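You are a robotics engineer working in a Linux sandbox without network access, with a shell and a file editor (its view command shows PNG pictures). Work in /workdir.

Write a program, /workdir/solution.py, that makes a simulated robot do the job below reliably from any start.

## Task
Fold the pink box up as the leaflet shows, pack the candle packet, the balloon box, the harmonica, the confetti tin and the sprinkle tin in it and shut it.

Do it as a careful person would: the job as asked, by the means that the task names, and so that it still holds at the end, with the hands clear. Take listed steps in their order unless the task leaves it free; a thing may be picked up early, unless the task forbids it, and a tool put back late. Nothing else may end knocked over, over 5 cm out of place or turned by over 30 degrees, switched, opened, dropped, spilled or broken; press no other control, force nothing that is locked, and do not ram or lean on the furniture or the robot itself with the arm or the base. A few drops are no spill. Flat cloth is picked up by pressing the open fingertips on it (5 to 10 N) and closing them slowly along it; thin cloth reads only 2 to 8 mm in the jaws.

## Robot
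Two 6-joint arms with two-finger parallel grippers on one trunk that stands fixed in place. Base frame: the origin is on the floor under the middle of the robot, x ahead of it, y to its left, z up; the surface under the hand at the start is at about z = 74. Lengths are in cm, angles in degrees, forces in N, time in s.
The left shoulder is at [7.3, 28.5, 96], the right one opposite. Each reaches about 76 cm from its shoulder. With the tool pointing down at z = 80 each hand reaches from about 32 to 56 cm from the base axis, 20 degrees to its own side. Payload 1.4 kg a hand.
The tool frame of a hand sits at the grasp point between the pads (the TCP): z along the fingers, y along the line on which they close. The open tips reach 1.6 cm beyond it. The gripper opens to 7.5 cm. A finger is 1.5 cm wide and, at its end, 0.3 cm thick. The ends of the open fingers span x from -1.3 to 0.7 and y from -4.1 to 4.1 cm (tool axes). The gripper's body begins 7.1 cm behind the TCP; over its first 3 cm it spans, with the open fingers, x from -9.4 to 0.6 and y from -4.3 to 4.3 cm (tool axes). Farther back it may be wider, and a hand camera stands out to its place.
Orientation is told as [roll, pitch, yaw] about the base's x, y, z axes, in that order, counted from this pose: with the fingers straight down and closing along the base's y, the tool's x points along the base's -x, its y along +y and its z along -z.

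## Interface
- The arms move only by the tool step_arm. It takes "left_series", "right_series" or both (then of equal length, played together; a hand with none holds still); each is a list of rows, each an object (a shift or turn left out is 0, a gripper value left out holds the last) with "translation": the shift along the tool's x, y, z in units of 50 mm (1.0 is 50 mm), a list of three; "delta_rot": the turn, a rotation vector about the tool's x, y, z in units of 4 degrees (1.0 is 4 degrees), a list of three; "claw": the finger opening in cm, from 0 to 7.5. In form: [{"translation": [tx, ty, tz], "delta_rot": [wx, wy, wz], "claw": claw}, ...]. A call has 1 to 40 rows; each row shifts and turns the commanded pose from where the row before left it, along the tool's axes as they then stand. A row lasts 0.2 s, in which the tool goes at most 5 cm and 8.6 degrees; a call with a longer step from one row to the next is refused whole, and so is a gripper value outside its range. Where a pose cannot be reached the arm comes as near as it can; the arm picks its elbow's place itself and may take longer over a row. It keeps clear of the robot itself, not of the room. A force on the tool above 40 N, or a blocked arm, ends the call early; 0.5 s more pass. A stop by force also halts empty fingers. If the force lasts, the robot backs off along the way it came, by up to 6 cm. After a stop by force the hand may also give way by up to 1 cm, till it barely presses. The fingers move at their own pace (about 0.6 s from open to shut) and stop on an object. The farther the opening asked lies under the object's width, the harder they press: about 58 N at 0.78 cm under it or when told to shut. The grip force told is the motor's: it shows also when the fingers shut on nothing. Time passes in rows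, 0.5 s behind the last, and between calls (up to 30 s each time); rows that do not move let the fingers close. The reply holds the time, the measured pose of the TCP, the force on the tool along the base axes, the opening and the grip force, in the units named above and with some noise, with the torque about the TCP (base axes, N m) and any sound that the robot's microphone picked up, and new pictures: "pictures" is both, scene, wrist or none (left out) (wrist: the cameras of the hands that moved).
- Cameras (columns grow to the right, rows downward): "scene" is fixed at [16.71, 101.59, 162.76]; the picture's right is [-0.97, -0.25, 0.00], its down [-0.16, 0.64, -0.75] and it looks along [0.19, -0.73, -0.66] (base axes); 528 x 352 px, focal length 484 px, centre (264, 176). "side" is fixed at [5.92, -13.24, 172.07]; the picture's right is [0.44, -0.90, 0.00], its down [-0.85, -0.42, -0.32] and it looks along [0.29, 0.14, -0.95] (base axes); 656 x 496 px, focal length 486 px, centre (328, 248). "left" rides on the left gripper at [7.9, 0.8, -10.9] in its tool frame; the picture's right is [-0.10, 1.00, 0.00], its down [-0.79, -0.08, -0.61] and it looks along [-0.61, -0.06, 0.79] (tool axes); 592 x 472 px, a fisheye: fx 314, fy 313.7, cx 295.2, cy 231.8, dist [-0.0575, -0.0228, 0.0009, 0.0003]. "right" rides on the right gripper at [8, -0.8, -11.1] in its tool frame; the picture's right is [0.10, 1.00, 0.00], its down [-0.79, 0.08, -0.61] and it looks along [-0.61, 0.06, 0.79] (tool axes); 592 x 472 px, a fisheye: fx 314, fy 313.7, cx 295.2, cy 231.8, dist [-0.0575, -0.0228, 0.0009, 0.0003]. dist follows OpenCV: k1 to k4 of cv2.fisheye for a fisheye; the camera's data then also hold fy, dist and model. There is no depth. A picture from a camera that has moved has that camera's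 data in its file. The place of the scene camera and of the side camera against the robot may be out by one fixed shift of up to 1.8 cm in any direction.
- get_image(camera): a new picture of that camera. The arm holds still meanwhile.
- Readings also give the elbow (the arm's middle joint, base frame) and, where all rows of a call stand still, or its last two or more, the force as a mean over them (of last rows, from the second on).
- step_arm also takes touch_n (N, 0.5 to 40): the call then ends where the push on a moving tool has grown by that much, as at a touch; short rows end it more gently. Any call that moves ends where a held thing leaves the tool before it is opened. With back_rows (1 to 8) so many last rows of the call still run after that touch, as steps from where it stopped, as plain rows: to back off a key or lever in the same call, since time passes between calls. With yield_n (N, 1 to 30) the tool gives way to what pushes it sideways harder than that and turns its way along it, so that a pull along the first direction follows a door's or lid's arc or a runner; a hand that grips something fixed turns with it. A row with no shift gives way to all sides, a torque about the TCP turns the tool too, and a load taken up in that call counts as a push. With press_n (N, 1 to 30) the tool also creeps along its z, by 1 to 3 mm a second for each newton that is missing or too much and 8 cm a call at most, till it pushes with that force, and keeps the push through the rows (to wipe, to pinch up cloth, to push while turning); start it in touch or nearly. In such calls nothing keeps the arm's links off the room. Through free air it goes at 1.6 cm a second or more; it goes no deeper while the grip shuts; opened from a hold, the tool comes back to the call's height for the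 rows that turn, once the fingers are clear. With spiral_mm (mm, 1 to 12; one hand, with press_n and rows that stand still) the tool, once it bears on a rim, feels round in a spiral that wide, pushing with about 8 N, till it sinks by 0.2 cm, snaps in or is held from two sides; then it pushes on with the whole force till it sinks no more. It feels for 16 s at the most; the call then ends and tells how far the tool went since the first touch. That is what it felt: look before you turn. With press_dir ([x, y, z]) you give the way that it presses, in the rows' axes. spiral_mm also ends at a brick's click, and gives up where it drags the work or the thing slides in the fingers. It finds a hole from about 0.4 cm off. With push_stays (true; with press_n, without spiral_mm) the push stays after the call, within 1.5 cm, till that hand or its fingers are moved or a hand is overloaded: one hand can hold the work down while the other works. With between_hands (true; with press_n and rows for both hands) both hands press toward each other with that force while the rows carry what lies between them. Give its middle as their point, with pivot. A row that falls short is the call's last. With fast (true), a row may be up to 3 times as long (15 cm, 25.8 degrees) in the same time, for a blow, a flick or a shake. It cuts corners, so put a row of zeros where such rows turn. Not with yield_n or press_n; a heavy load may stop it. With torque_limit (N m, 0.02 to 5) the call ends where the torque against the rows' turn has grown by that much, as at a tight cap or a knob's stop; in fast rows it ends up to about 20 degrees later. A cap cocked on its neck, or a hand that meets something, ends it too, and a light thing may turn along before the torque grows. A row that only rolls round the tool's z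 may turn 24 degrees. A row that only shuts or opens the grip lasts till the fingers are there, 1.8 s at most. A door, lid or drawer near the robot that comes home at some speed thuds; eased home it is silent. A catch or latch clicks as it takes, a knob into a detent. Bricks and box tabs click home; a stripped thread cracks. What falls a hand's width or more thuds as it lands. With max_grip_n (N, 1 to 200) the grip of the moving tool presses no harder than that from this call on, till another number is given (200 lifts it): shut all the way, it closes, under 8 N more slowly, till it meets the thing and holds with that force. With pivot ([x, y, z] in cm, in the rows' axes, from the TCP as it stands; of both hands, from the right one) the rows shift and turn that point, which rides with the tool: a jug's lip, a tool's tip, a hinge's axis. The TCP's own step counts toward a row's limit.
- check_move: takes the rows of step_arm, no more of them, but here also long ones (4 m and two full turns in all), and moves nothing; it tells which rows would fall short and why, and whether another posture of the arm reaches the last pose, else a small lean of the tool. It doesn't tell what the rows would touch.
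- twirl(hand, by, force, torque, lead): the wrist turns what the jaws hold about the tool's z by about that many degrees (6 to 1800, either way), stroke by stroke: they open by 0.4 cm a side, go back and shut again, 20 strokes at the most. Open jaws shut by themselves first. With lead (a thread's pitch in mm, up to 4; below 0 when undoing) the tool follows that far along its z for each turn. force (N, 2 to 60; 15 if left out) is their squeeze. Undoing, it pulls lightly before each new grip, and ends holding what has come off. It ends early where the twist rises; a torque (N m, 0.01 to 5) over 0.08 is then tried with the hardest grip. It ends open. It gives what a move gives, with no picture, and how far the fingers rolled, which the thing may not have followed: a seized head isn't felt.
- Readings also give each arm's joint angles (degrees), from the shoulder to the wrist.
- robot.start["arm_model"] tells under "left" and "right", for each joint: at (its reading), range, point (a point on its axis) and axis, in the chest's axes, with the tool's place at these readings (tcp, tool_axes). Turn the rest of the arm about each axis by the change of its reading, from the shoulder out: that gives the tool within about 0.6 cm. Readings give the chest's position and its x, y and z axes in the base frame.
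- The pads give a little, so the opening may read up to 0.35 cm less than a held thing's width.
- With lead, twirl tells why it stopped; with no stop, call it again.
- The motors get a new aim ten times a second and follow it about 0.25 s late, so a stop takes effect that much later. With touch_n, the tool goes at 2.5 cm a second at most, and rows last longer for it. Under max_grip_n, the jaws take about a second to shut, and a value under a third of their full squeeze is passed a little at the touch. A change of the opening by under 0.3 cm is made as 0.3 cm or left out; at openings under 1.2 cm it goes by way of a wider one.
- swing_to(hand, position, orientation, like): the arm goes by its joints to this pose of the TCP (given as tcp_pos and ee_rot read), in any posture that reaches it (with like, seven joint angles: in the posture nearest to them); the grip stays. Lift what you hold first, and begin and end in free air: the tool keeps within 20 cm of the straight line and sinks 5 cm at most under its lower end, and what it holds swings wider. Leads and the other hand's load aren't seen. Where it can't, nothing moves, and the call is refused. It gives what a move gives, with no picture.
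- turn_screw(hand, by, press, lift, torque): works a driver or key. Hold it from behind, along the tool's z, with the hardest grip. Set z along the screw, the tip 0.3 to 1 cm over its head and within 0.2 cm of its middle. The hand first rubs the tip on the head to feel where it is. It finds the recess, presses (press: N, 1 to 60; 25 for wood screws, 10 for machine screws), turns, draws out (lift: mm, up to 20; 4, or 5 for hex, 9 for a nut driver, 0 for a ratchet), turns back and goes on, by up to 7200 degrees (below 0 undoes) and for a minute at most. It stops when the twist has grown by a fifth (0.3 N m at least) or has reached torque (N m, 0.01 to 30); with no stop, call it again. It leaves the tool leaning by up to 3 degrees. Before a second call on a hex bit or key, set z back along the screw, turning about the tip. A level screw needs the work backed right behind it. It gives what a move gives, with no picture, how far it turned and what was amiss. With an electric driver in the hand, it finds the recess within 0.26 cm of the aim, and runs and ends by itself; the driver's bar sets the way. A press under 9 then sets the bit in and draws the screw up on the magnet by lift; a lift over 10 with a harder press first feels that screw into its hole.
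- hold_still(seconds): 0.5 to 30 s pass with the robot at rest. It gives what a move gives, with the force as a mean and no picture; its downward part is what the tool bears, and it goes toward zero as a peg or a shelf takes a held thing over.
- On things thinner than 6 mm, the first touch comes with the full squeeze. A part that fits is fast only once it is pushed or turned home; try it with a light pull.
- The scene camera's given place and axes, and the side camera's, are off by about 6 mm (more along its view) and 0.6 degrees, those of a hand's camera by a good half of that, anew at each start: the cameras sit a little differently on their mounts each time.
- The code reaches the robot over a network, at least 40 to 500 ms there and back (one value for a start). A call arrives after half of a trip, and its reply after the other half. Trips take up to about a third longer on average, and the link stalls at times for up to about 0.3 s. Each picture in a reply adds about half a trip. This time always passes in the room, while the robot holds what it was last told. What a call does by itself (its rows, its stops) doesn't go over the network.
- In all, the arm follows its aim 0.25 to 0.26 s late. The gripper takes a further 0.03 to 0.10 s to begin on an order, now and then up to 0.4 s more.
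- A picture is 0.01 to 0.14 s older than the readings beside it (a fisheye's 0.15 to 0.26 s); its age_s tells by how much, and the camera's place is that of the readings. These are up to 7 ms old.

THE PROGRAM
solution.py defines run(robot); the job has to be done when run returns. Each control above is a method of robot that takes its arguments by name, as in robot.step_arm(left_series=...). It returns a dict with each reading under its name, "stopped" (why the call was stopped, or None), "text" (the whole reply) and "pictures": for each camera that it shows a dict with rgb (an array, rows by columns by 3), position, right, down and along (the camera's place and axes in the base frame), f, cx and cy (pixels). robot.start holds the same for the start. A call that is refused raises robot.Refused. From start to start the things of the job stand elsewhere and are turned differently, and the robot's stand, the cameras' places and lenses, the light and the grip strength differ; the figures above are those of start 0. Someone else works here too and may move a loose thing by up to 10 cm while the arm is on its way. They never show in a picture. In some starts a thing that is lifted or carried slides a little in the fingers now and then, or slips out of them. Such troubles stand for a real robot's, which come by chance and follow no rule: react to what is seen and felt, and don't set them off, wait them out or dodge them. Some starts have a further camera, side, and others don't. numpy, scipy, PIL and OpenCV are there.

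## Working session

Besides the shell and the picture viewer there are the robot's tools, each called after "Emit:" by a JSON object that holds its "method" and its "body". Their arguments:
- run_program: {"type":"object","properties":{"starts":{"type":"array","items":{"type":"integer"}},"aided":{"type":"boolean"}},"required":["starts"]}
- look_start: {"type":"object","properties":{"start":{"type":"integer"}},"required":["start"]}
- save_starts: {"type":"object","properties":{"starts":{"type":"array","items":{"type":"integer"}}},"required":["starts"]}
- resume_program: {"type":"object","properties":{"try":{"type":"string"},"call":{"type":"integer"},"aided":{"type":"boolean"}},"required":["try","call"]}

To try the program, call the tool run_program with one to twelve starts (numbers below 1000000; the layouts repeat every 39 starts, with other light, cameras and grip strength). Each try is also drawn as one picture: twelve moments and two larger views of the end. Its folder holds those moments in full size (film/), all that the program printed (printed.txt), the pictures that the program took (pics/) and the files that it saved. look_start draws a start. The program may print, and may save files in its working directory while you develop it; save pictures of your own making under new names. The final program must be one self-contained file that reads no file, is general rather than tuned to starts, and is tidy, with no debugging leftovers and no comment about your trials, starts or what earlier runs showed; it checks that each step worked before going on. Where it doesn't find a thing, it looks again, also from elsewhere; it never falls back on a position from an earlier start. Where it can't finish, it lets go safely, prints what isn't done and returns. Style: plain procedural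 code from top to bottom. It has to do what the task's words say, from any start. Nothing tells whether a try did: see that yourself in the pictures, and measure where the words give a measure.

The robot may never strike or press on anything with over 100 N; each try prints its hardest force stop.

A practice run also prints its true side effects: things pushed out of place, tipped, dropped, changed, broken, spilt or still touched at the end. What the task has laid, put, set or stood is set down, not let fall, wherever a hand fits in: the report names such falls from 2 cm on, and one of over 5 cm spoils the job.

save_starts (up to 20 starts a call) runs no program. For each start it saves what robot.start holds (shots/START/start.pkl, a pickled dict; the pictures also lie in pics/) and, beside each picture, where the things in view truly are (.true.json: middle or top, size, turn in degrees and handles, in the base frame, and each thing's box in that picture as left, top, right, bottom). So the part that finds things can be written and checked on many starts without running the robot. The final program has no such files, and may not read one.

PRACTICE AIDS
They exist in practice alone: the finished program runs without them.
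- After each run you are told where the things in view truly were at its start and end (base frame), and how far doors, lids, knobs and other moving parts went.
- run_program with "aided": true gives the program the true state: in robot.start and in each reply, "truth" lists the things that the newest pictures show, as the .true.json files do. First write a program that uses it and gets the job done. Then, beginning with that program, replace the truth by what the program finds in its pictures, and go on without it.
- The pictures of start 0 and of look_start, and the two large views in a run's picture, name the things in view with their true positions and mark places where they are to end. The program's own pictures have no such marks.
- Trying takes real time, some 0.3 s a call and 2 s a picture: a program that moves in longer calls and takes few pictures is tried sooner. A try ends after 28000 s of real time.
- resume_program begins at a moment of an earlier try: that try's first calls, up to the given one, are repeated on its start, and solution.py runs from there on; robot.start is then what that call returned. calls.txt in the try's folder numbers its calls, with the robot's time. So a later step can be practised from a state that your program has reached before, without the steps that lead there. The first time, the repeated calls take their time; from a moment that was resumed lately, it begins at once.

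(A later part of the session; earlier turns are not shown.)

```bash
cd /workdir && cat src/4_fold.py
```

```text
# ---------------------------------------------------------------- folding with one hand

WIDTH = {'sideL': 3.9, 'sideR': 3.9, 'wingL': 2.88, 'wingR': 2.88, 'flap': 3., 'hood': 4.38}


def tip(flip, y=0.):
    return np.array([-.2, y * flip, 1.6])


def jaws(K, rise, place, flip, y=0., lean=0.):
    """Pose with the jaws across the crease K and a fingertip at a place of its cross-section.

    The hand stands at the angle rise over the unfolded panel and leans along the crease by lean;
    y picks the fingertip: half the opening, negative for the inner one.
    """
    return K @ at(rx(rise - 90) @ ry(lean) @ rz(90 - 90 * flip) @ DOWN, place, tip(flip, y))


def corner(lean):
    """How much deeper than its middle the lower corner of a leaning fingertip lies."""
    return .85 * sin(abs(lean))


def come(hand, pose, claw, *panels, height=6.):
    """Hovers over pose(), which follows the box, looks, and comes down to it."""
    for _ in range(3):
        first = pose()
        hover(hand, first, claw, height)
        look(hand, *panels)
        if gap(first, pose())[0] < 2:
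            break
    go(hand, shift(pose(), [0, 0, 1]))
    go(hand, pose(), step=.6)


def pin(K, flip, rise, claw, depth, z=.07, force=0., pull=0., step=.9, rows=1, grip=True):
    """Queues a pose of the left hand in which its inner fingertip presses the card at a depth behind the crease."""
    go('left', jaws(K, rise, [0, -depth, z], flip, -claw / 2), push=K[:3, :3] @ [0, -pull, -force], point=tip(flip, -claw / 2),
       claw=claw if grip else None, step=step, rows=rows)


def pin_force(name):
    """How hard to pin the card; near the shoulder the joints' friction adds much to the force that is read."""
    return np.interp(np.linalg.norm((crease(name)[:3, 3] - shoulder('left'))[:2]), (20, 34), (21, 26 if WIDTH[name] > 3.5 else 24))


def prise(name, flip, grip):
    """Gets a flat panel's edge off the table: the jaws squeeze it toward the crease and roll."""
    K, claw, force = crease(name), WIDTH[name] + 2.1, pin_force(name)
    pin(K, flip, 86.5, claw, 1.3, z=1)
    settle('left')
    pin(K, flip, 86.5, claw, 1.3, step=.5)
    pin(K, flip, 86.5, claw, 1.3, force=force, step=.5, rows=6)
    send()
    pin(K, flip, 86.5, claw - .9, 1., force=force, step=2, grip=False)
    go('left', push=None, claw=0)
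    send(rest=4, max_grip_n=grip)
    rise = 122 if name == 'hood' else 114
    while rise > 100 and ease('left', jaws(K, rise, [0, -1, 0], flip, -claw / 2)) < 0:
        rise -= 2
    pin(K, flip, rise, opening('left'), 1., force=force, step=.4, rows=8, grip=False)
    arm['left']['claw'] = opening('left')
    pin(K, flip, rise, claw, 1., z=1.5, step=1)
    pin(K, flip, 90, 7.5, 2.4, z=2.5, step=2)
    send()
    go('left', rows=1)
    send(max_grip_n=200, rest=0)


def stroke(name, flip, peak):
    """Bends a raised panel further: the inner fingertip pins the card while the outer pad carries the edge round.

    The pad keeps the same spot on the edge all the way, since it would jam in sliding. Returns the angle aimed at.
    """
    K, width, start = crease(name), WIDTH[name], angle(name)
    steep = start > 55 and peak > 115
    over = .9 if steep else width * sin(start)
    lead = .25 if 18 < start and not steep else 0
    depth = 5.2 if steep else min(6.8 - width * cos(start), 3.5 if width < 3.5 else 3.)
    force = pin_force(name)

    def touch(a):
        c = over - lead * min(1, (a - start) / 50)
        _, y, z = polar(width, a) + [0, depth - .3, -.27]
        rise = 90 + atan(z, y) - np.degrees(np.arcsin(min(c / np.hypot(y, z), 1)))
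        if a < rise:
            return rise, np.sqrt(max(y * y + z * z - c * c, 0)) - .15
        _, y, z = polar(width - c, a) + [0, depth - .3, 0]
        return 90 + atan(z, y), np.hypot(y, z) - .15

    top = start
    while top < (peak if start > 18 or name == 'hood' else start + min(42, 28 + start)):
        rise, claw = touch(top + 1)
        if rise > 125 or ease('left', jaws(K, rise, [0, -depth, 0], flip, -claw / 2)) < 0:
            break
        top += 1
    wide = min(7.5, width * cos(start) + depth + .7 + steep)
    pin(K, flip, 88, wide, depth, z=1.5, step=2)
    pin(K, flip, 88, wide, depth, step=.5)
    pin(K, flip, 88, wide, depth, force=force, step=.5, rows=6)
    send()
    if steep:
        pin(K, flip, touch(start)[0], wide, depth, force=force)
    else:
        pin(K, flip, 88, depth - .45 + width * cos(start), depth, force=force, pull=3, step=.5, rows=2)
    for a in np.linspace(start, top, max(3, int((top - start) / 15)) + 1)[1:]:
        load = np.interp(a, (75, 120), (force, 17)) if peak > 115 else force
        pin(K, flip, *touch(a), depth, force=load, pull=np.interp(a, (100, 160), (4, 0)))
    if top > 150:
        claw = touch(180)[1]
        for rise, z in ((90, .2), (87, .1), (86.5, .05)):
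            go('left', jaws(K, rise, [0, -depth, z], flip, -claw / 2), push=[0, 0, -20], point=tip(flip), claw=claw, step=.9, rows=2)
    for a in np.arange(top, 95, -22)[1:]:
        pin(K, flip, *touch(a), depth, force=load)
    pin(K, flip, touch(min(top, 110))[0], 7.5, depth, force=load, rows=4)
    pin(K, flip, 90, 7.5, depth, z=1.5, step=1)
    pin(K, flip, 90, 7.5, depth, z=2.5, step=2)
    send()
    return top


def bending_ease(name, flip):
    upright, *tilted = (ease('left', jaws(crease(name), rise, [0, y, z], flip)) for rise, y, z in ((88, 1.4, 2.5), (106, -1, 0), (120, -1, 0)))
    return min(upright, tilted[0]) + max(tilted[1], 0) / 5


def best_flip(name):
    return max((1, -1), key=lambda flip: bending_ease(name, flip))


def bend(name, peak, goal, place=None):
    """Bends a panel of the flat blank up, stroke by stroke, till it rests at the angle goal; the box is kept near place."""
    if place:
        bring(*place)
    flip, grips = best_flip(name), cycle((18, 22, 15) if name in ('flap', 'hood') else (15, 19, 12))

    def ready():
        return jaws(crease(name), 90, [0, -2.4, 2.5], flip, -3.75)

    def done():
        if gap(arm['left']['aim'], ready())[0] > 3.5:
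            come('left', ready, 7.5, name, height=4)
            send()
        look('left', name)
        return angle(name) >= goal

    def action():
        if place and np.linalg.norm(world['box'][:2, 3] - place) > 4:
            bring(*place)
        elif angle(name) < 4:
            prise(name, flip, next(grips))
        else:
            stroke(name, flip, peak)

    insist(f'folding the {name}', done, action, tries=14)
    lift_off('left', 5)


def carry(name, box):
    """Slides the box to another place, holding it by a raised side."""
    rise = min(90, angle(name) + 33)
    claw = min(5.6, 3.9 * sin(max(rise - angle(name), 0)) + 2.6)
    deep = .7 + claw * cos(rise) / sin(rise) / 1.5

    def grip(flip, off=0., out=deep, K=None):
        return jaws(crease(name) if K is None else K, rise, polar(out, rise, off), flip)

    there = box @ inv(world['box']) @ crease(name)
    flip, _ = choose('left', lambda flip, _: [grip(flip), grip(flip, K=there)], (0,))
    come('left', lambda: grip(flip, claw / 2 - .9, 4.5), claw, name, height=3)
    go('left', grip(flip, claw / 2 - .9), step=1.2)
    go('left', grip(flip, .3), claw=1.6, step=.4)
    go('left', grip(flip), claw=0)
    wait('left', 2)
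    send()
    if not .03 < opening('left') < 1:
        raise Trouble('the side is not between the fingers')
    world['box'] = box
    go('left', grip(flip), push=[0, 0, -1], step=1.5)
    go('left', grip(flip, claw / 2 - .9, deep + .2), claw=claw, step=1, rows=3)
    go('left', above('left', grip(flip, claw / 2 - .9, 5), 2.5))
    send()
    look('left', name)


def bring(x, y):
    """Puts the box square at a place unless it is there already."""
    box, name = frame(p=[x, y, TABLE]), 'sideL' if angle('sideL') > 25 else 'sideR'
    insist('moving the box', lambda: gap(box, world['box'])[0] < 2 and gap(box, world['box'])[1] < 6, lambda: carry(name, box))


def sweep_ear(end):
    """Swings a front ear in: one fingertip pins the floor near its corner and the other goes round it."""
    sx, name = (-1 if end == 'L' else 1), 'front ear' + end

    def pose(heading, claw, flip, z=0.):
        out = np.array([sx * cos(heading), -sin(heading), 0])
        K = world['box'] @ frame(np.c_[np.cross(out, [0, 0, 1]), out, [0, 0, 1]], [sx * 7.45, -4.33, .2 + z])
        return jaws(K, 94, [0, 0, 0], flip, -claw / 2)

    flip, _ = choose('left', lambda flip, _: [pose(heading, 4, flip) for heading in (38, 100)], (0,))
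    come('left', lambda: pose(38, 7.5, flip), 7.5, name, 'side' + end)
    go('left', push=[0, 0, -25], point=tip(flip, -3.75), step=.5, rows=3)
    send()
    for heading, claw in ((48, 6.), (65, 5.), (85, 3.5), (100, 2.), (100, .8)):
        go('left', pose(heading, claw, flip), push=[0, 0, -25], point=tip(flip, -claw / 2), claw=claw, step=.5)
    send()
    go('left', pose(100, 6, flip), push=[0, 0, -25], point=tip(flip, -3), claw=6, step=.9, rows=3)
    go('left', pose(100, 6, flip, 1), step=1)
    go('left', pose(100, 6, flip, 7))
    send()
    look('left', name, 'side' + end)


# ---------------------------------------------------------------- the front wall, with both hands

HOOD = ('front', 'top', 'inner')
CORNERS = ('sideL', 'sideR', 'front earL', 'front earR')
FRONT_FLIP, FRONT_LEAN = -1, 30


def swing(hand, K, pose, point, goal, force, skew, stride=18):
    """Pushes a panel round its crease; pose(a) puts the finger on it at angle a, and the push grows while the panel lags."""
    def spoke(T):
        return put(inv(K) @ T, point)[1:]

    grid = np.arange(goal - 160, goal + 40, 5.)
    table = np.degrees(np.unwrap([np.arctan2(*spoke(pose(a))[::-1]) for a in grid]))

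    def reached():
        return float(np.interp((atan(*spoke(where(hand))[::-1]) - table[20] + 180) % 360 - 180 + table[20], table, grid))

    now, push = reached(), force / 2
    for k in range(18):
        aim = min(goal, now + (stride if k else stride / 2))
        direction = polar(-push * np.tan(np.radians(skew(now))), np.interp((now + aim) / 2, grid, table), -push)
        go(hand, pose(aim), push=K[:3, :3] @ direction, point=point, step=.6, rows=4)
        send()
        now = reached()
        if now > goal - 4:
            break
        lag = 1.5 * np.radians(aim - now) * np.hypot(*spoke(where(hand)))
        push = float(np.clip(push + (0 if k else force / 2) + np.clip(lag, -.7, 1.3), 0, 14))
    return now


def anchor():
    """The left hand pins the back of the floor."""
    def pose(flip, lean):
        return jaws(world['box'] @ frame(rz(180), [0, 4.5, THICK]), 118, [0, 0, .15], flip, 0, lean)

    way = choose('left', lambda flip, lean: [pose(flip, lean)], (20, 30))
    come('left', lambda: pose(*way), 0, *HOOD)
    go('left', push=[0, 0, -22], step=.5, rows=3)
    send()


def front_jaws(rise, y, z, claw, side=1):
    """Pose of the right hand with its outer (side 1) or inner fingertip at a place before the front crease."""
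    return jaws(crease('front'), rise, np.r_[0, y, z] + polar(corner(FRONT_LEAN), rise), FRONT_FLIP, side * claw / 2, FRONT_LEAN)


def front_step(rise, y, z, pull=0., lift=0., claw=7.5, side=1, **options):
    go('right', front_jaws(rise, y, z, claw, side), push=crease('front')[:3, :3] @ [0, -pull, lift],
       point=tip(FRONT_FLIP, side * claw / 2), claw=claw, step=.6, **options)


def raise_front():
    """The right hand's outer finger lifts the front wall, then holds it upright while the inner one pins the floor."""
    come('right', lambda: front_jaws(58, 7.4, 1., 7.5), 7.5, *HOOD)
    if angle('front') < 35:
        front_step(58, 5.6, .25)
        settle('right')
        front_step(58, 4.3, .15)
        front_step(58, 4.3, .15, pull=5)
        send()
        swing('right', crease('front'), lambda a: front_jaws(58 + a / 4, *polar(4.2, a)[1:], 7.5), tip(FRONT_FLIP, 3.75),
              82, 4.5, lambda a: 45 + a / 6)
        for a in (55, 28):
            front_step(58 + a / 4, *polar(4.3, a + 2)[1:])
    extra = np.zeros(6)
    for rise, y, z, pull, lift, claw in ((66, 4.2, .7, 0, 0, 7.5), (70, 2.3, .7, 0, 0, 7.5), (82, 1.9, 1.1, 3, 1.5, 7.5),
                                         (90, 1., 1.3, 5, 1, 6.4), (91, .05, 1., 6, 0, 5.4), (91, .05, .3, 6, 0, 5.4)):
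        front_step(rise, y, z, pull, lift, claw, more=extra)
        send()
        extra = extra + .6 * lack('right')
    front_step(91, -5.35, .13, 6, -17, 5.4, -1, more=extra, rows=4)
    front_step(91, -5.35, .13, 0, -17, 5.4, -1, rows=2)
    send()


def stand_near_side():
    """Stands the near side upright, so that its ear snaps under the wall top."""
    def pose(y, z=2.):
        return jaws(crease('sideL', 3.5), 90, [0, y, z], 1, 0, 45)

    come('left', lambda: pose(1.8), 4.6, *HOOD, *CORNERS)
    settle('left')
    go('left', pose(-1.9), claw=3.6, step=.4, push=crease('sideL')[:3, :3] @ [0, -2, 0])
    wait('left', 2)
    go('left', pose(.6, 2.5), claw=4, step=.6)
    go('left', pose(1., 7))
    send()


def stand_far_side():
    """Stands the far side upright likewise, with one fingertip on the floor."""
    def pose(claw, z=.13):
        return jaws(crease('sideR', -2.5), 92, [0, -4.2, z + corner(30)], -1, -claw / 2, -30)

    def press(claw, pull=0., **options):
        go('left', pose(claw), push=crease('sideR')[:3, :3] @ [0, -pull, -22], point=tip(-1, -claw / 2), claw=claw, **options)

    come('left', lambda: pose(7.5, 1), 7.5, *HOOD, *CORNERS)
    settle('left')
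    go('left', pose(7.5), step=.5)
    press(7.5, step=.5, rows=4)
    press(4.3, 3, step=.4)
    send()
    press(7.5, 3, step=.8, rows=3)
    lift_off('left')
    send()


def roll_hood():
    """The left fingertip rolls the inner wall over the ears, till the right hand's inner finger can take it."""
    K = crease('front') @ frame(p=[-6, -.15, 4.1])

    def pose(a, rise=None, by=(0, 0, 0)):
        place = polar(np.interp(a, (130, 170), (3.3, 2.9)), a) + by
        return jaws(K, rise or np.interp(a, (130, 180, 265), (152, 145, 139)), place, -1, 0, -3)

    go('left', pose(110, 152, [0, -5, 4]), claw=0, joint=True)
    go('left', pose(118, 152, [0, 0, 1.3]), step=1.5)
    settle('left')
    go('left', pose(125, 152), step=.5)
    send()
    return swing('left', K, pose, tip(-1), 222, 5, lambda a: max(10, 165 - a), stride=16)


def squeeze_front():
    """The right hand takes the inner wall over from the left one, closes it on the front wall and wipes it down."""
    go('left', push=None, more=-.45 * arm['left']['sag'], rows=3)
    send()
    for claw in (5.4, 3.2):
        front_step(90, .1, .7, claw=claw, rows=4)
        send()
    lift_off('left', 7)
    send()
    for claw in (2.4, 1.7, 1.2, .9):
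        front_step(90, .1, .7, claw=claw, rows=2)
    send()
    go('right', claw=0)
    wait('right', 3)
    send(max_grip_n=45)
    go('right', push=[0, 0, -26], rows=5)
    for grip in (45, 24, 14, 9, 6):
        go('right', push=None, claw=0, rows=2)
        send(max_grip_n=grip)
    go('right', rows=3)
    go('right', claw=7.5, step=1, rows=6)
    wait('right', 2)
    send(max_grip_n=200)
    lift_off('right', 7)
    send()


def press_home():
    """Presses the top of the front wall till the tabs click into their slots."""
    def pose(flip, z=0.):
        return jaws(crease('front') @ frame(rz(90), [0, -.45, WALL + .1]), 90, [0, 0, z], flip)

    flip, _ = choose('left', lambda flip, _: [pose(flip)], (0,))
    come('left', lambda: pose(flip, .6), 0, *HOOD)
    if angle('front') < 80:
        raise Trouble('the tabs have not caught')
    settle('left')
    go('left', pose(flip), step=.3)
    for force in (10, 20, 30):
        go('left', push=[0, 0, -force], rows=4)
    send()
    lift_off('left')
    send()


def lock_front():
    anchor()
    raise_front()
    lift_off('left')
    stand_near_side()
    stand_far_side()
    look('left', *HOOD, *CORNERS)
    roll_hood()
    squeeze_front()
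    aside('right')
    press_home()
    look('left', *HOOD, *CORNERS)


# ---------------------------------------------------------------- the back wall and the lid

def press_ridge(y=-.69, rise=60, force=20):
    """The right hand pins the box by the top of its front wall."""
    def pose(flip, lean, z=0.):
        return jaws(crease('front') @ frame(p=[0, y, WALL + .3]), rise, polar(corner(lean), rise) + [0, 0, z], flip, 0, lean)

    flip, lean = choose('right', lambda flip, lean: [pose(flip, lean)])
    come('right', lambda: pose(flip, lean, .5), 0)
    settle('right')
    go('right', pose(flip, lean), step=.3)
    go('right', push=[0, 0, -force], point=tip(flip), rows=4)
    send()


def press_floor():
    """The right hand pins the box by its floor. Returns the pose by which it leaves again."""
    def pose(flip, lean, out=0.):
        return jaws(world['box'] @ frame(rz(180), [0, -.5, THICK]), 63, polar(out + corner(lean), 63) + [0, 0, .15], flip, 0, lean)

    flip, lean = choose('right', lambda flip, lean: [pose(flip, lean), pose(flip, lean, 7)])
    come('right', lambda: pose(flip, lean, 6), 0, height=1)
    go('right', pose(flip, lean, .8), step=1.5)
    go('right', pose(flip, lean), step=.4)
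    go('right', push=[0, 0, -15], point=tip(flip), rows=4)
    send()
    return pose(flip, lean, 7)


def tuck_ear(end):
    """Folds a back ear flat against its side, so that it springs back no further than square."""
    sx, name = (-1 if end == 'L' else 1), 'back ear' + end
    start = angle(name) - 38

    def pose(a, flip, lean, z=2.3):
        return jaws(world['box'] @ frame(rz(90), [sx * (9.65 - 2.9 * sin(a)), 6.33 + 2.9 * cos(a), z]), 90, [0, 0, 0], flip, 0, lean)

    way = choose('left', lambda *way: [pose(start, *way, 9), pose(start, *way), pose(90, *way), pose(155, *way)], (0, 15, -15))
    come('left', lambda: pose(start, *way), 0, name)
    settle('left')
    axes = world['box'][:3, :3]
    for a in np.linspace(start, 150, 9)[1:]:
        go('left', pose(a, *way), step=1., push=axes @ [-sx * cos(a), -sin(a), 0])
    go('left', pose(157, *way), push=axes @ [sx * 2.5, 0, 0], rows=2)
    send()
    go('left', pose(140, *way), rows=2)
    go('left', pose(140, *way, 8))
    send()
    look('left', name)


def lid_pose(total):
    """The lid's pose when it has turned by so much in all: the back wall stands up first."""
    back = min(total, 88)
    return world['box'] @ folded({'back': back, 'lid': total - back})['lid']


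def lid_turn():
    return angle('back') + angle('lid')


def lift_lid():
    """Raises back wall and lid by a wing, far enough for a finger to get under them."""
    def pose(total, flip, z=1.1):
        return jaws(lid_pose(total) @ frame(rz(90), [-9.22, 17.5, 0]), 90, [0, 0, z], flip, 0, 35)

    flip, _ = choose('left', lambda flip, _: [pose(total, flip) for total in (0, 30, 56)], (0,))
    come('left', lambda: pose(lid_turn(), flip), 3, 'back', 'lid')
    settle('left')
    go('left', claw=0)
    wait('left', 4)
    send(max_grip_n=20)
    for total in np.linspace(lid_turn(), 56, 11)[1:]:
        go('left', pose(total, flip), step=1.5, push=lid_pose(total)[:3, 2] * 1.5)
    for total in (49, 42, 35):
        go('left', pose(total, flip), step=1.5)
    go('left', claw=3)
    wait('left', 2)
    go('left', pose(35, flip, 7))
    send(max_grip_n=200)
    look('left', 'back', 'lid')


def lid_finger(total, flip, lean, off=0.):
    """Pose of the left hand with its fingertips on the outside of the lid, near the flap."""
    rise = np.interp(total, (30, 170), (55, 70))
    place = put(inv(world['box']) @ lid_pose(total), [0, 23, 0]) - polar(2.3, max(total, rise + 23), -.3 - off)
    return jaws(world['box'], rise, place, flip, 0, lean)


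def push_lid(goal, last):
    """Puts a finger behind the lid and pushes it round to goal. Returns the flip and lean, which serve up to last."""
    way = choose('left', lambda *way: [lid_finger(total, *way) for total in (lid_turn(), goal, last)], (0, 15, -15, 30, -30))
    come('left', lambda: lid_finger(lid_turn(), *way, 2.5), 0, 'back', 'lid')
    go('left', lid_finger(lid_turn(), *way, 1), step=1.5)
    for total in np.linspace(lid_turn(), goal, int((goal - lid_turn()) / 10) + 2)[1:]:
        go('left', lid_finger(total, *way), push=lid_pose(total)[:3, 2] * 2, step=1.2)
    send()
    return way


def stand_lid():
    """Creases the back wall and the lid, and lets them spring back to where they rest."""
    way = push_lid(115, 115)
    for total in (110, 90, 70, 55):
        go('left', lid_finger(total, *way), step=1.5)
    go('left', lid_finger(55, *way, 3))
    lift_off('left')
    send()
    look('left', 'back', 'lid')


def shut_lid():
    """The left hand shuts the lid while the right one pins the box and guides the flap in behind the front wall."""
    press_ridge(-1.25, 56, 14)
    way = push_lid(135, 180)
    for total, force in ((145, 2), (152, 3), (158, 4), (163, 5), (166, 6), (168, 8)):
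        go('left', lid_finger(total, *way), push=[0, 0, -force], step=1.2, rows=2)
        send()
        look('left', 'back', 'lid')
    go('right', rows=3)
    go('right', shift(arm['right']['aim'], world['box'][:3, :3] @ [0, -2, 1.3]), step=.4)
    lift_off('right', 6)
    send()
    look('left', 'back', 'lid')
    for force in (7, 12):
        go('left', lid_finger(180, *way), push=[0, 0, -force], rows=3)
        send()
        look('left', 'back', 'lid')
    go('left', rows=4)
    for total in (170, 150, 120):
        go('left', lid_finger(total, *way), step=.7)
        send()
        look('left', 'back', 'lid')
```

```bash
cd /workdir && cat src/6_main.py src/9_dev.py dev/fine.py dev/s1.py tools/build.py tools/tr.sh; cat runs/104_start32/trace.txt | cut -c1-220 | head -80
```

```text
# ---------------------------------------------------------------- the job

LEFT_SPOT, MIDDLE_SPOT = 27., 14.


def prepare():
    begin()
    find_blank()
    aside('right')
    survey('left')
    survey('right')


def raise_sides():
    first = max(('sideL', 'sideR'), key=lambda name: bending_ease(name, best_flip(name)) + 2 * (name == 'sideL'))
    if bending_ease(first, best_flip(first)) < 16:
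        bend(first, 110, 29)
        bring(float(np.clip(world['box'][0, 3], world['lane'], 44)), LEFT_SPOT)
    bend(first, 110, 53)
    if first == 'sideL':
        bend('sideR', 110, 53, (min(world['lane'], 39), LEFT_SPOT))
    else:
        bend('sideL', 110, 53, (max(world['lane'], 40), LEFT_SPOT - 3))


def fold_front_ears():
    bring(world['lane'], LEFT_SPOT)
    for end in 'LR':
        insist('folding a front ear', lambda: angle('front ear' + end) > 55, lambda: sweep_ear(end))


def crease_hood():
    bend('hood', 114, 45, (world['lane'], LEFT_SPOT))


def close_front():
    bring(min(world['lane'], 40), MIDDLE_SPOT)
    world['places'].append(world['box'])
    survey('left', VIEWS[1:4])
    survey('right')
    insist('locking the front wall', lambda: angle('inner') > 80 and angle('top') > 85, lock_front, tries=3)


def crease_lid():
    for name, peak, goal in (('flap', 112, 60), ('wingL', 160, 87), ('wingR', 160, 87)):
        bend(name, peak, goal, (world['lane'], MIDDLE_SPOT))


def raise_back():
    bring(min(world['lane'], 40), MIDDLE_SPOT)
    aside('left')
    press_ridge()
    for end in 'RL':
        insist('folding a back ear', lambda: angle('back ear' + end) > 85, lambda: tuck_ear(end))
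    lift_off('right', 5)
    out = press_floor()
    lift_lid()
    stand_lid()
    go('right', rows=2)
    go('right', out, step=1.5)
    send()


def shut():
    shut_lid()
    for hand in HANDS:
        aside(hand)


STEPS = [prepare, raise_sides, fold_front_ears, crease_hood, close_front, crease_lid, raise_back, shut]


def run(the_robot):
    global robot
    robot = the_robot
    try:
        for step in STEPS:
            step()
    except (Trouble, Unfinished) as why:
        recover()
        print(f'Not done: {why}')


# ================================================================ DEV ONLY
import pickle, os, time, traceback
np.set_printoptions(precision=1, suppress=True, linewidth=200, legacy='1.25')
NAME = {'sideL': 'left side', 'sideR': 'right side', 'front earL': 'left front ear', 'front earR': 'right front ear', 'back earL': 'left back ear',
        'back earR': 'right back ear', 'front': 'front wall', 'top': 'wall top', 'inner': 'inner wall', 'back': 'back wall', 'lid': 'lid',
        'flap': 'lid flap', 'wingL': 'left lid wing', 'wingR': 'right lid wing'}
SHORT = {n: n.replace('front ear', 'fe').replace('back ear', 'be').replace('side', 's').replace('wing', 'w').replace('front', 'fr').replace('inner', 'in') for n in NAME}


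class Rec:
    def __init__(s, r):
        s.r, s.start, s.Refused, s.n, s.f, s.truth = r, r.start, r.Refused, 0, open('log.pkl', 'wb'), r.start.get('truth')

    def note(s, *what):
        pickle.dump(what, s.f); s.f.flush()

    def __getattr__(s, name):
        def call(**k):
            rep = getattr(s.r, name)(**k); s.n += 1
            if rep.get('pictures'): s.truth = rep.get('truth')
            s.note('call', s.n, name, k, {a: b for a, b in rep.items() if a != 'pictures'})
            if rep.get('heard'): log(f"<{rep['heard']}>")
            if rep.get('stopped'): log(f"<STOP {s.n} {rep['stopped'][:70]}>")
            return rep
        return call


def log(*a):
    print(*a, end=' ', file=LOG, flush=True)


def truth():
    return {t['name'].replace('pink box ', ''): t for t in robot.truth or []}


def true_box():
    b = truth().get('pink box')
    return b and frame(rz(b['yaw']), [*b['centre'][:2], TABLE])


def true_angles():
    t = truth()
    return {n: t[m]['now'] for n, m in NAME.items() if m in t}


def snap(kind, hand, names, picture):
    robot.note(kind, robot.n, hand, names, dict(eye=eye(hand), tool=where(hand), box=world['box'].copy(), angles=dict(world['angles']), claw=opening(hand),
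               other=where(other(hand)), other_claw=opening(other(hand)), gauge=world.get('gauge'), truth=robot.truth, lens=arm[hand]['lens'], step=world.get('step')))


def true_look(hand, *names):
    send()
    picture = take(hand); snap('look', hand, names, picture)
    if true_box() is not None:
        world['box'] = world['gauge'] @ true_box()
    world['angles'].update(true_angles())
    names = [k for m in names for k in (HOOD if m == 'hood' else (m,))]; b = truth().get('pink box')
    log(f"[{robot.n}", *[f"{SHORT[k]}={true_angles()[k]:.0f}" if k in true_angles() else SHORT[k] + '?' for k in names],
        '?' if not b else '@%.0f,%.0f/%.0f' % (*b['centre'][:2], b['yaw']) + (f" tilt{b['tilt']}" if b['tilt'] > 1 else '') + ']')


def true_find_blank():
    world['box'] = true_box(); world['places'] = [world['box']]
    x = world['box'][0, 3]; world['lane'] = float(max(min(x + 3, 40), 37, x - 10.5))


_calibrate = calibrate
def calibrate():
    _calibrate()
    if true_box() is not None: world['gauge'] = world['box'] @ inv(true_box())
    log('c')


WATCHING = []
def traced(fn):
    def wrap(*a, **k):
        log(fn.__name__ + ('' if not a or not isinstance(a[0], str) else '(' + a[0] + ')'))
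        on = fn.__name__ in WATCH
        if on: WATCHING.append(fn.__name__)
        try: r = fn(*a, **k)
        finally:
            if on: WATCHING.pop()
        if isinstance(r, float): log(f'>{r:.0f}')
        return r
    wrap.__name__ = fn.__name__
    return wrap


_send = send
def send(*a, **k):
    hands = [h for h in HANDS if arm[h]['rows']]
    if not (WATCHING and hands) or DRY: return _send(*a, **k)
    _send(*a, **k); h = hands[0]; robot.get_image(camera=SPY or h); t = true_angles(); b = truth().get('pink box'); n = world['now']
    B = world['gauge'] @ true_box() if b else world['box']
    log(f"\n  <{robot.n}", *[f"{SHORT[k]}={t[k]:.0f}" for k in SHOW if k in t], '' if not b else '@%.1f,%.1f/%.0f t%d' % (*b['centre'][:2], b['yaw'], b['tilt']),
        h[0], put(inv(B) @ where(h), [0, 0, 1.6]), 'F', -np.round(B[:3, :3].T @ n[h + '_contact_force']), 'w%.1f>' % n[h + '_grip_width'])


for _n in 'shut_lid prise stroke carry sweep_ear anchor raise_front stand_near_side stand_far_side roll_hood squeeze_front press_home press_ridge press_floor tuck_ear lift_lid stand_lid push_lid recover swing'.split():
    if _n in globals(): globals()[_n] = traced(globals()[_n])


def save(name):
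    world['now'] = {k: v for k, v in world['now'].items() if k != 'pictures'}
    pickle.dump((arm, world, robot.n), open(name + '.ck', 'wb'))


def restore(path):
    a, w, robot.n = pickle.load(open('/workdir/runs/' + path + '.ck', 'rb'))
    arm.update(a); world.update(w)
    if 'left_tcp_pos' in robot.start: world['now'] = robot.start


def run(the_robot):
    global robot, LOG
    LOG = open('trace.txt', 'w'); robot = Rec(the_robot); steps = STEPS
    names = [s.__name__ for s in STEPS]
    if RESUME:
        restore(RESUME); steps = STEPS[names.index(RESUME.split('/')[1]) + 1:]
    try:
        for step in steps:
            world['step'] = step.__name__; log(f'\n{step.__name__.upper()} {robot.n}:'); step(); send(); save(step.__name__)
            if step.__name__ == UNTIL: break
        print('end', robot.n, {SHORT[k]: round(v) for k, v in world['angles'].items()})
    except (Trouble, Unfinished) as why:
        log('\nFAILED', why, traceback.format_exc().split('\n')[-8:-2:2]); print('FAILED in', world['step'], robot.n, str(why)[:100])
        if not DRY: recover()
DRY = False
_print = print
def print(*a, **k):
    (_print if 'file' in k or a[0] == 'end' or a[0] == 'FAILED in' else lambda *a: log('{', str(a[0])[:90], '}'))(*a, **k)
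def placed():
    bring(min(world['lane'], 40), MIDDLE_SPOT)
    world['places'].append(world['box'])
    survey('left', VIEWS[1:4])
    survey('right')
def held():
    anchor(); raise_front(); lift_off('left')
def stood():
    stand_near_side(); stand_far_side(); look('left', *HOOD, *CORNERS)
def rolled(): roll_hood()
def squeezed(): squeeze_front(); aside('right')
def close_front(): press_home(); look('left', *HOOD, *CORNERS)
STEPS = [prepare, raise_sides, fold_front_ears, crease_hood, placed, held, stood, rolled, squeezed, close_front, crease_lid, raise_back, shut]
def flap(): bend('flap', 112, 60, (world['lane'], MIDDLE_SPOT))
def wingL(): bend('wingL', 160, 87, (world['lane'], MIDDLE_SPOT))
def crease_lid(): bend('wingR', 160, 87, (world['lane'], MIDDLE_SPOT))
def ears():
    bring(min(world['lane'], 40), MIDDLE_SPOT)
    aside('left')
    press_ridge()
    for end in 'RL':
        insist('folding a back ear', lambda: angle('back ear' + end) > 85, lambda: tuck_ear(end))
    lift_off('right', 5)
def raise_back():
    out = press_floor()
    lift_lid()
    stand_lid()
    go('right', rows=2)
    go('right', out, step=1.5)
    send()
STEPS = STEPS[:-3] + [flap, wingL, crease_lid, ears, raise_back, shut]
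exec(open('/workdir/dev/fine.py').read())
def flap(): bend('flap', 160, 96, (world['lane'], MIDDLE_SPOT))
def wing(name):
    bend(name, 125, 56, (world['lane'], MIDDLE_SPOT))
    for peak in (146, 150, 150, 150):
        if angle(name) < 79:
            bend(name, peak, angle(name) + .01) if False else None
            flip = best_flip(name)
            come('left', lambda: jaws(crease(name), 90, [0, -2.4, 2.5], flip, -3.75), 7.5, name, height=4)
            stroke(name, flip, peak); look('left', name)
    lift_off('left', 5)
def wingL(): wing('wingL')
def crease_lid(): wing('wingR')
STEPS = STEPS[:10] + [flap, wingL, crease_lid, ears, raise_back]
"""build.py [final] [resume=RUN/STEP] [until=STEP] [true=look,find_blank] [extra=file]"""
import sys,glob
o=dict(a.split('=') if '=' in a else (a,1) for a in sys.argv[1:])
s=''.join(open(f).read() for f in sorted(glob.glob('/workdir/src/[1-8]_*.py')))
if 'final' not in o:
    s+=open('/workdir/src/9_dev.py').read()+f"RESUME={o.get('resume')!r};UNTIL={o.get('until')!r};WATCH={o.get('watch','').split(',')!r};SPY={o.get('spy')!r};SHOW={o.get('show','front,top,inner,sideL,sideR').replace('_',' ').split(',')!r}\n"
    for n in filter(None,o.get('true','').split(',')): s+=f'{n}=true_{n}\n'
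    if 'extra' in o: s+=open(o['extra']).read()
open('/workdir/solution.py','w').write(s)
#!/bin/bash
# tr.sh RUN [pattern]: traces of all starts of a run
for d in /workdir/runs/$1_*; do echo "== ${d##*/}"; grep -E "${2:-.}" $d/trace.txt | sed -E 's/( recover)+/ recover/g; s/ c( c)+/ c+/g' | cut -c1-${3:-1500}; done

FLAP 275: [277 flap=0 @41,14/0] [279 flap=0 @41,14/0] prise(flap) [288 flap=0 @41,14/0] prise(flap) [295 flap=4 @41,14/0] prise(flap) [301 flap=12 @41,14/0] stroke(flap) >53 [304 flap=18 @41,14/0] stroke(flap) >102 [307 
WINGL 317: [319 wL=0 @41,14/0] [321 wL=0 @41,14/0] prise(wingL) [329 wL=12 @41,14/0] stroke(wingL) >52 [332 wL=20 @41,14/0] stroke(wingL) >108 [335 wL=39 @41,14/-2] stroke(wingL) >125 [338 wL=66 @41,14/-2] [340 wL=66 @41
CREASE_LID 349: [351 wR=0 @41,14/-2] [353 wR=0 @41,14/-2] prise(wingR) [361 wR=12 @41,14/-2] stroke(wingR) >52 [364 wR=19 @41,14/-1] stroke(wingR) >107 [367 wR=26 @39,13/4] stroke(wingR) >120 [370 wR=50 @38,13/7] stroke(
EARS 384: carry(sideL) [386 sL=89 @38,13/7] [389 sL=89 @39,13/0] press_ridge [392 @39,13/0] tuck_ear(R) [396 beR=0 @39,13/0] [402 beR=92 @39,13/0] tuck_ear(L) [404 beL=0 @39,13/0] [410 beL=92 @39,13/0] 
RAISE_BACK 411: press_floor [413 @39,13/0] lift_lid [416 back=0 lid? @39,13/0] [423 back=12 lid? @39,13/0] stand_lid push_lid [425 back=12 lid? @39,13/0] [428 back=42 lid? @39,13/0] 
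```

```bash
cd /workdir && cat runs/104_start32/trace.txt; echo; cat src/3_see.py
```

```text
FLAP 275: [277 flap=0 @41,14/0] [279 flap=0 @41,14/0] prise(flap) [288 flap=0 @41,14/0] prise(flap) [295 flap=4 @41,14/0] prise(flap) [301 flap=12 @41,14/0] stroke(flap) >53 [304 flap=18 @41,14/0] stroke(flap) >102 [307 flap=44 @41,14/0] stroke(flap) >160 [310 flap=90 @41,14/0] stroke(flap) >160 [313 flap=96 @41,14/0] stroke(flap) >161 [316 flap=99 @41,14/0] 
WINGL 317: [319 wL=0 @41,14/0] [321 wL=0 @41,14/0] prise(wingL) [329 wL=12 @41,14/0] stroke(wingL) >52 [332 wL=20 @41,14/0] stroke(wingL) >108 [335 wL=39 @41,14/-2] stroke(wingL) >125 [338 wL=66 @41,14/-2] [340 wL=66 @41,14/-2] stroke(wingL) >146 [343 wL=70 @41,14/-2] [345 wL=70 @41,14/-2] stroke(wingL) >151 [348 wL=92 @41,14/-2] 
CREASE_LID 349: [351 wR=0 @41,14/-2] [353 wR=0 @41,14/-2] prise(wingR) [361 wR=12 @41,14/-2] stroke(wingR) >52 [364 wR=19 @41,14/-1] stroke(wingR) >107 [367 wR=26 @39,13/4] stroke(wingR) >120 [370 wR=50 @38,13/7] stroke(wingR) >125 [373 wR=71 @38,13/7] [375 wR=71 @38,13/7] stroke(wingR) >146 [378 wR=74 @38,13/7] [380 wR=74 @38,13/7] stroke(wingR) >150 [383 wR=92 @38,13/7] 
EARS 384: carry(sideL) [386 sL=89 @38,13/7] [389 sL=89 @39,13/0] press_ridge [392 @39,13/0] tuck_ear(R) [396 beR=0 @39,13/0] [402 beR=92 @39,13/0] tuck_ear(L) [404 beL=0 @39,13/0] [410 beL=92 @39,13/0] 
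RAISE_BACK 411: press_floor [413 @39,13/0] lift_lid [416 back=0 lid? @39,13/0] [423 back=12 lid? @39,13/0] stand_lid push_lid [425 back=12 lid? @39,13/0] [428 back=42 lid? @39,13/0] 


# ---------------------------------------------------------------- seeing

SEEN_TIPS = np.array([[.62, -3.9, 1.55], [.62, 3.9, 1.55]])
RIMS = {name: outline_points(panel[3], .45) for name, panel in PANELS.items()}


def project(picture, camera, points):
    x, y, z = np.moveaxis(put(inv(camera), points), -1, 0)
    if picture.get('model') == 'fisheye':
        radius = np.hypot(x, y) + 1e-9
        t = np.minimum(np.arctan2(radius, z), 1.45)
        scale = t * np.polyval([*picture['dist'][::-1], 1], t * t) / radius
    else:
        scale = 1 / np.maximum(z, 1e-3)
    return np.stack([picture['cx'] + picture['f'] * x * scale,
                     picture['cy'] + picture.get('fy', picture['f']) * y * scale], -1)


def camera_of(picture):
    u, _, v = np.linalg.svd(np.array([picture['right'], picture['down'], picture['along']], float).T)
    return frame(u @ v, picture['position'])


def eye(hand):
    return where(hand) @ arm[hand]['mount']


def take(camera):
    picture = robot.get_image(camera=camera)['pictures'][camera]
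    smooth = cv2.GaussianBlur(picture['rgb'].astype(np.float32), (0, 0), .8)
    return {**picture, 'pink': smooth[..., 0] - smooth[..., 1]}


def silhouette(picture, camera, poses):
    mask = np.zeros(picture['rgb'].shape[:2], np.uint8)
    for name, (rim, _) in RIMS.items():
        for z in (0, THICK / 2, THICK):
            pixels = project(picture, camera, put(poses[name], at_height(rim, z)))
            cv2.fillPoly(mask, [np.round(pixels * 16).astype(np.int32)], 1, shift=4)
    return mask


def find_edges(picture, camera, angles, width):
    """Points of the model's silhouette, each with the pink edge found across it and the normal there."""
    poses = folded(angles)
    mask, found = silhouette(picture, camera, poses), []
    for name, (rim, along) in RIMS.items():
        points, outward = at_height(rim, THICK), at_height(along[:, ::-1] * [1, -1], 0)
        viewer = put(inv(poses[name]), camera[:3, 3])
        points[(((viewer - points) * outward).sum(1) > 0) == (viewer[2] > 0), 2] = 0.
        pixels = project(picture, camera, put(poses[name], points))
        tangent = project(picture, camera, put(poses[name], points + .1 * at_height(along, 0))) - pixels
        normal = tangent[:, ::-1] * [1, -1] / (np.linalg.norm(tangent, axis=1)[:, None] + 1e-9)
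        ahead, behind = (np.maximum(*[map_coordinates(mask, (pixels + side * d * normal).T[::-1], order=0, cval=1) for d in (3, 6)])
                         for side in (1, -1))
        normal[ahead > behind] *= -1
        steps = np.arange(-width - 4, width + 4.01, .5)
        across = pixels[:, None] + steps[None, :, None] * normal[:, None]
        value = map_coordinates(picture['pink'], [across[..., 1], across[..., 0]], order=1)
        drop = (value[:, :-4] - value[:, 4:])[:, 5:-5]
        i, k = np.arange(len(rim)), np.clip(drop.argmax(1), 1, drop.shape[1] - 2)
        bend = np.minimum(drop[i, k - 1] - 2 * drop[i, k] + drop[i, k + 1], -1e-3)
        offset = steps[k + 7] + .5 * np.clip(.5 * (drop[i, k - 1] - drop[i, k + 1]) / bend, -1, 1)
        good = (ahead != behind) & (value[i, k + 1] > 15) & (value[i, k + 13] < -10)
        if good.any():
            found.append((name, points[good], (pixels + offset[:, None] * normal)[good], normal[good]))
    return found


def misfit(picture, camera, angles, found):
    poses = folded(angles)
    return np.concatenate([np.zeros(0)] + [((project(picture, camera, put(poses[name], points)) - pixels) * normal).sum(1)
                                           for name, points, pixels, normal in found])


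def fit_camera(picture, camera, widths=(25, 20, 12, 6, 4, 3)):
    """The camera's pose in the box's frame that lays the model's silhouette on the picture."""
    def moved(x):
        return frame(turn(x[3:]) @ camera[:3, :3], camera[:3, 3] + x[:3])

    x, angles = np.zeros(6), world['angles']
    for width in widths:
        found = find_edges(picture, moved(x), angles, width)
        x = least_squares(lambda x: np.r_[misfit(picture, moved(x), angles, found), x / [1, 1, 1, 2, 2, 2]],
                          x, loss='soft_l1', f_scale=width / 6).x
    return moved(x), found, misfit(picture, moved(x), angles, found)


def tip_pixels(picture, hand):
    """Where the tips of the open fingers show in their own camera."""
    bright, tips = cv2.GaussianBlur(picture['rgb'].astype(np.float32).max(2), (0, 0), .7), []
    for x, y in np.round(project(picture, arm[hand]['given mount'], SEEN_TIPS)).astype(int):
        patch = cv2.resize(bright[y - 24:y + 40, x - 32:x + 32], None, fx=4, fy=4, interpolation=cv2.INTER_CUBIC)
        dark = patch < (np.percentile(patch[200:], 15) + np.median(patch[:120])) / 2
        count, labels, stats, _ = cv2.connectedComponentsWithStats(dark.astype(np.uint8))
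        if count < 2:
            return None
        v, u = np.nonzero(labels == 1 + stats[1:, 4].argmax())
        top = v < v.min() + 12
        tips.append([x - 32.5 + (u[top].mean() + .5) / 4, y - 24.5 + (v[top].mean() + .5) / 4])
    return np.array(tips)


def calibrate():
    """Fits the joints' offsets, the cameras' mounts and the places of the box to all survey pictures."""
    def unpack(x):
        arms = {hand: (part[:6], arm[hand]['given mount'] @ frame(turn(part[9:]), part[6:9]))
                for hand, part in zip(HANDS, x[:24].reshape(2, 12))}
        return arms, [T @ frame(rz(yaw), [dx, dy, 0]) for T, (dx, dy, yaw) in zip(world['places'], x[24:].reshape(-1, 3))]

    def errors(x):
        arms, places = unpack(x)
        parts = [x[:24] / np.tile([2, 2, 2, 2, 2, 3, .3, .3, .3, .4, .4, .4], 2), x[24:] / 10]
        for hand, place, q, points, pixels, normal in world['shots']:
            camera = inv(places[place]) @ pose_of(hand, q + arms[hand][0]) @ arms[hand][1]
            parts.append(((project(arm[hand]['lens'], camera, points) - pixels) * normal).sum(1) / 6)
        for hand in HANDS:
            if arm[hand]['tips']:
                parts.append((project(arm[hand]['lens'], arms[hand][1], SEEN_TIPS) - np.median(arm[hand]['tips'], 0)).ravel() / .7)
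        return np.concatenate(parts)

    arms, world['places'] = unpack(least_squares(errors, np.zeros(24 + 3 * len(world['places']))).x)
    world['box'] = world['places'][-1]
    for hand in HANDS:
        a = arm[hand]
        q = joints_of(hand, a['aim']) - a['offset']
        a['offset'], a['mount'] = arms[hand]
        a['aim'] = pose_of(hand, q + a['offset'])


VIEWS = [(2, 3, 14, 0, 0, 0), (0, 0, 9, 10, 25, 55), (3, 8, 10, 30, -25, -55),
         (0, -5, 8, 0, -25, 50), (2, 2, 9, 35, 20, -20), (-3, 3, 9, 5, 10, -65)]


def survey(hand, views=VIEWS):
    """Pictures the box from several postures and calibrates the arm on it."""
    for x, y, z, lean, tilt, spin in views:
        place = put(world['box'], [x, y, z])
        out = (place - shoulder(hand)) * [1, 1, 0]
        place -= out * (1 - np.clip(np.linalg.norm(out), 28, 50) / np.linalg.norm(out))
        poses = [frame(tool(bearing(hand, place), more, tilt, spin), place) for more in range(lean, 60, 5)]
        pose = next((T for T in poses if ease(hand, T) > 6), None)
        if pose is None:
            continue
        route(hand, pose, 7.5)
        send(rest=2)
        picture = take(hand)
        tips = tip_pixels(picture, hand)
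        if tips is not None:
            arm[hand]['tips'].append(tips)
        _, found, error = fit_camera(picture, inv(world['box']) @ eye(hand))
        if len(error) > 70 and np.sqrt(np.mean(error ** 2)) < 1.1:
            poses = folded(world['angles'])
            points = np.concatenate([put(poses[name], points) for name, points, _, _ in found])
            pixels, normal = (np.concatenate([edge[k] for edge in found]) for k in (2, 3))
            world['shots'].append((hand, len(world['places']) - 1, true_joints(hand) - arm[hand]['offset'],
                                   points[::2], pixels[::2], normal[::2]))
            calibrate()
    aside(hand)


def begin():
    world.update(now=robot.start, heard='')
    for hand in HANDS:
        picture = robot.start['pictures'][hand]
        mount = inv(pose_of(hand, read_joints(hand))) @ camera_of(picture)
        arm[hand].update({'offset': np.zeros(6), 'way': np.zeros(6), 'claw': opening(hand), 'mount': mount, 'given mount': mount, 'tips': [],
                          'lens': {key: value for key, value in picture.items() if key != 'rgb'}})
    for hand in HANDS:
        sync(hand)
```

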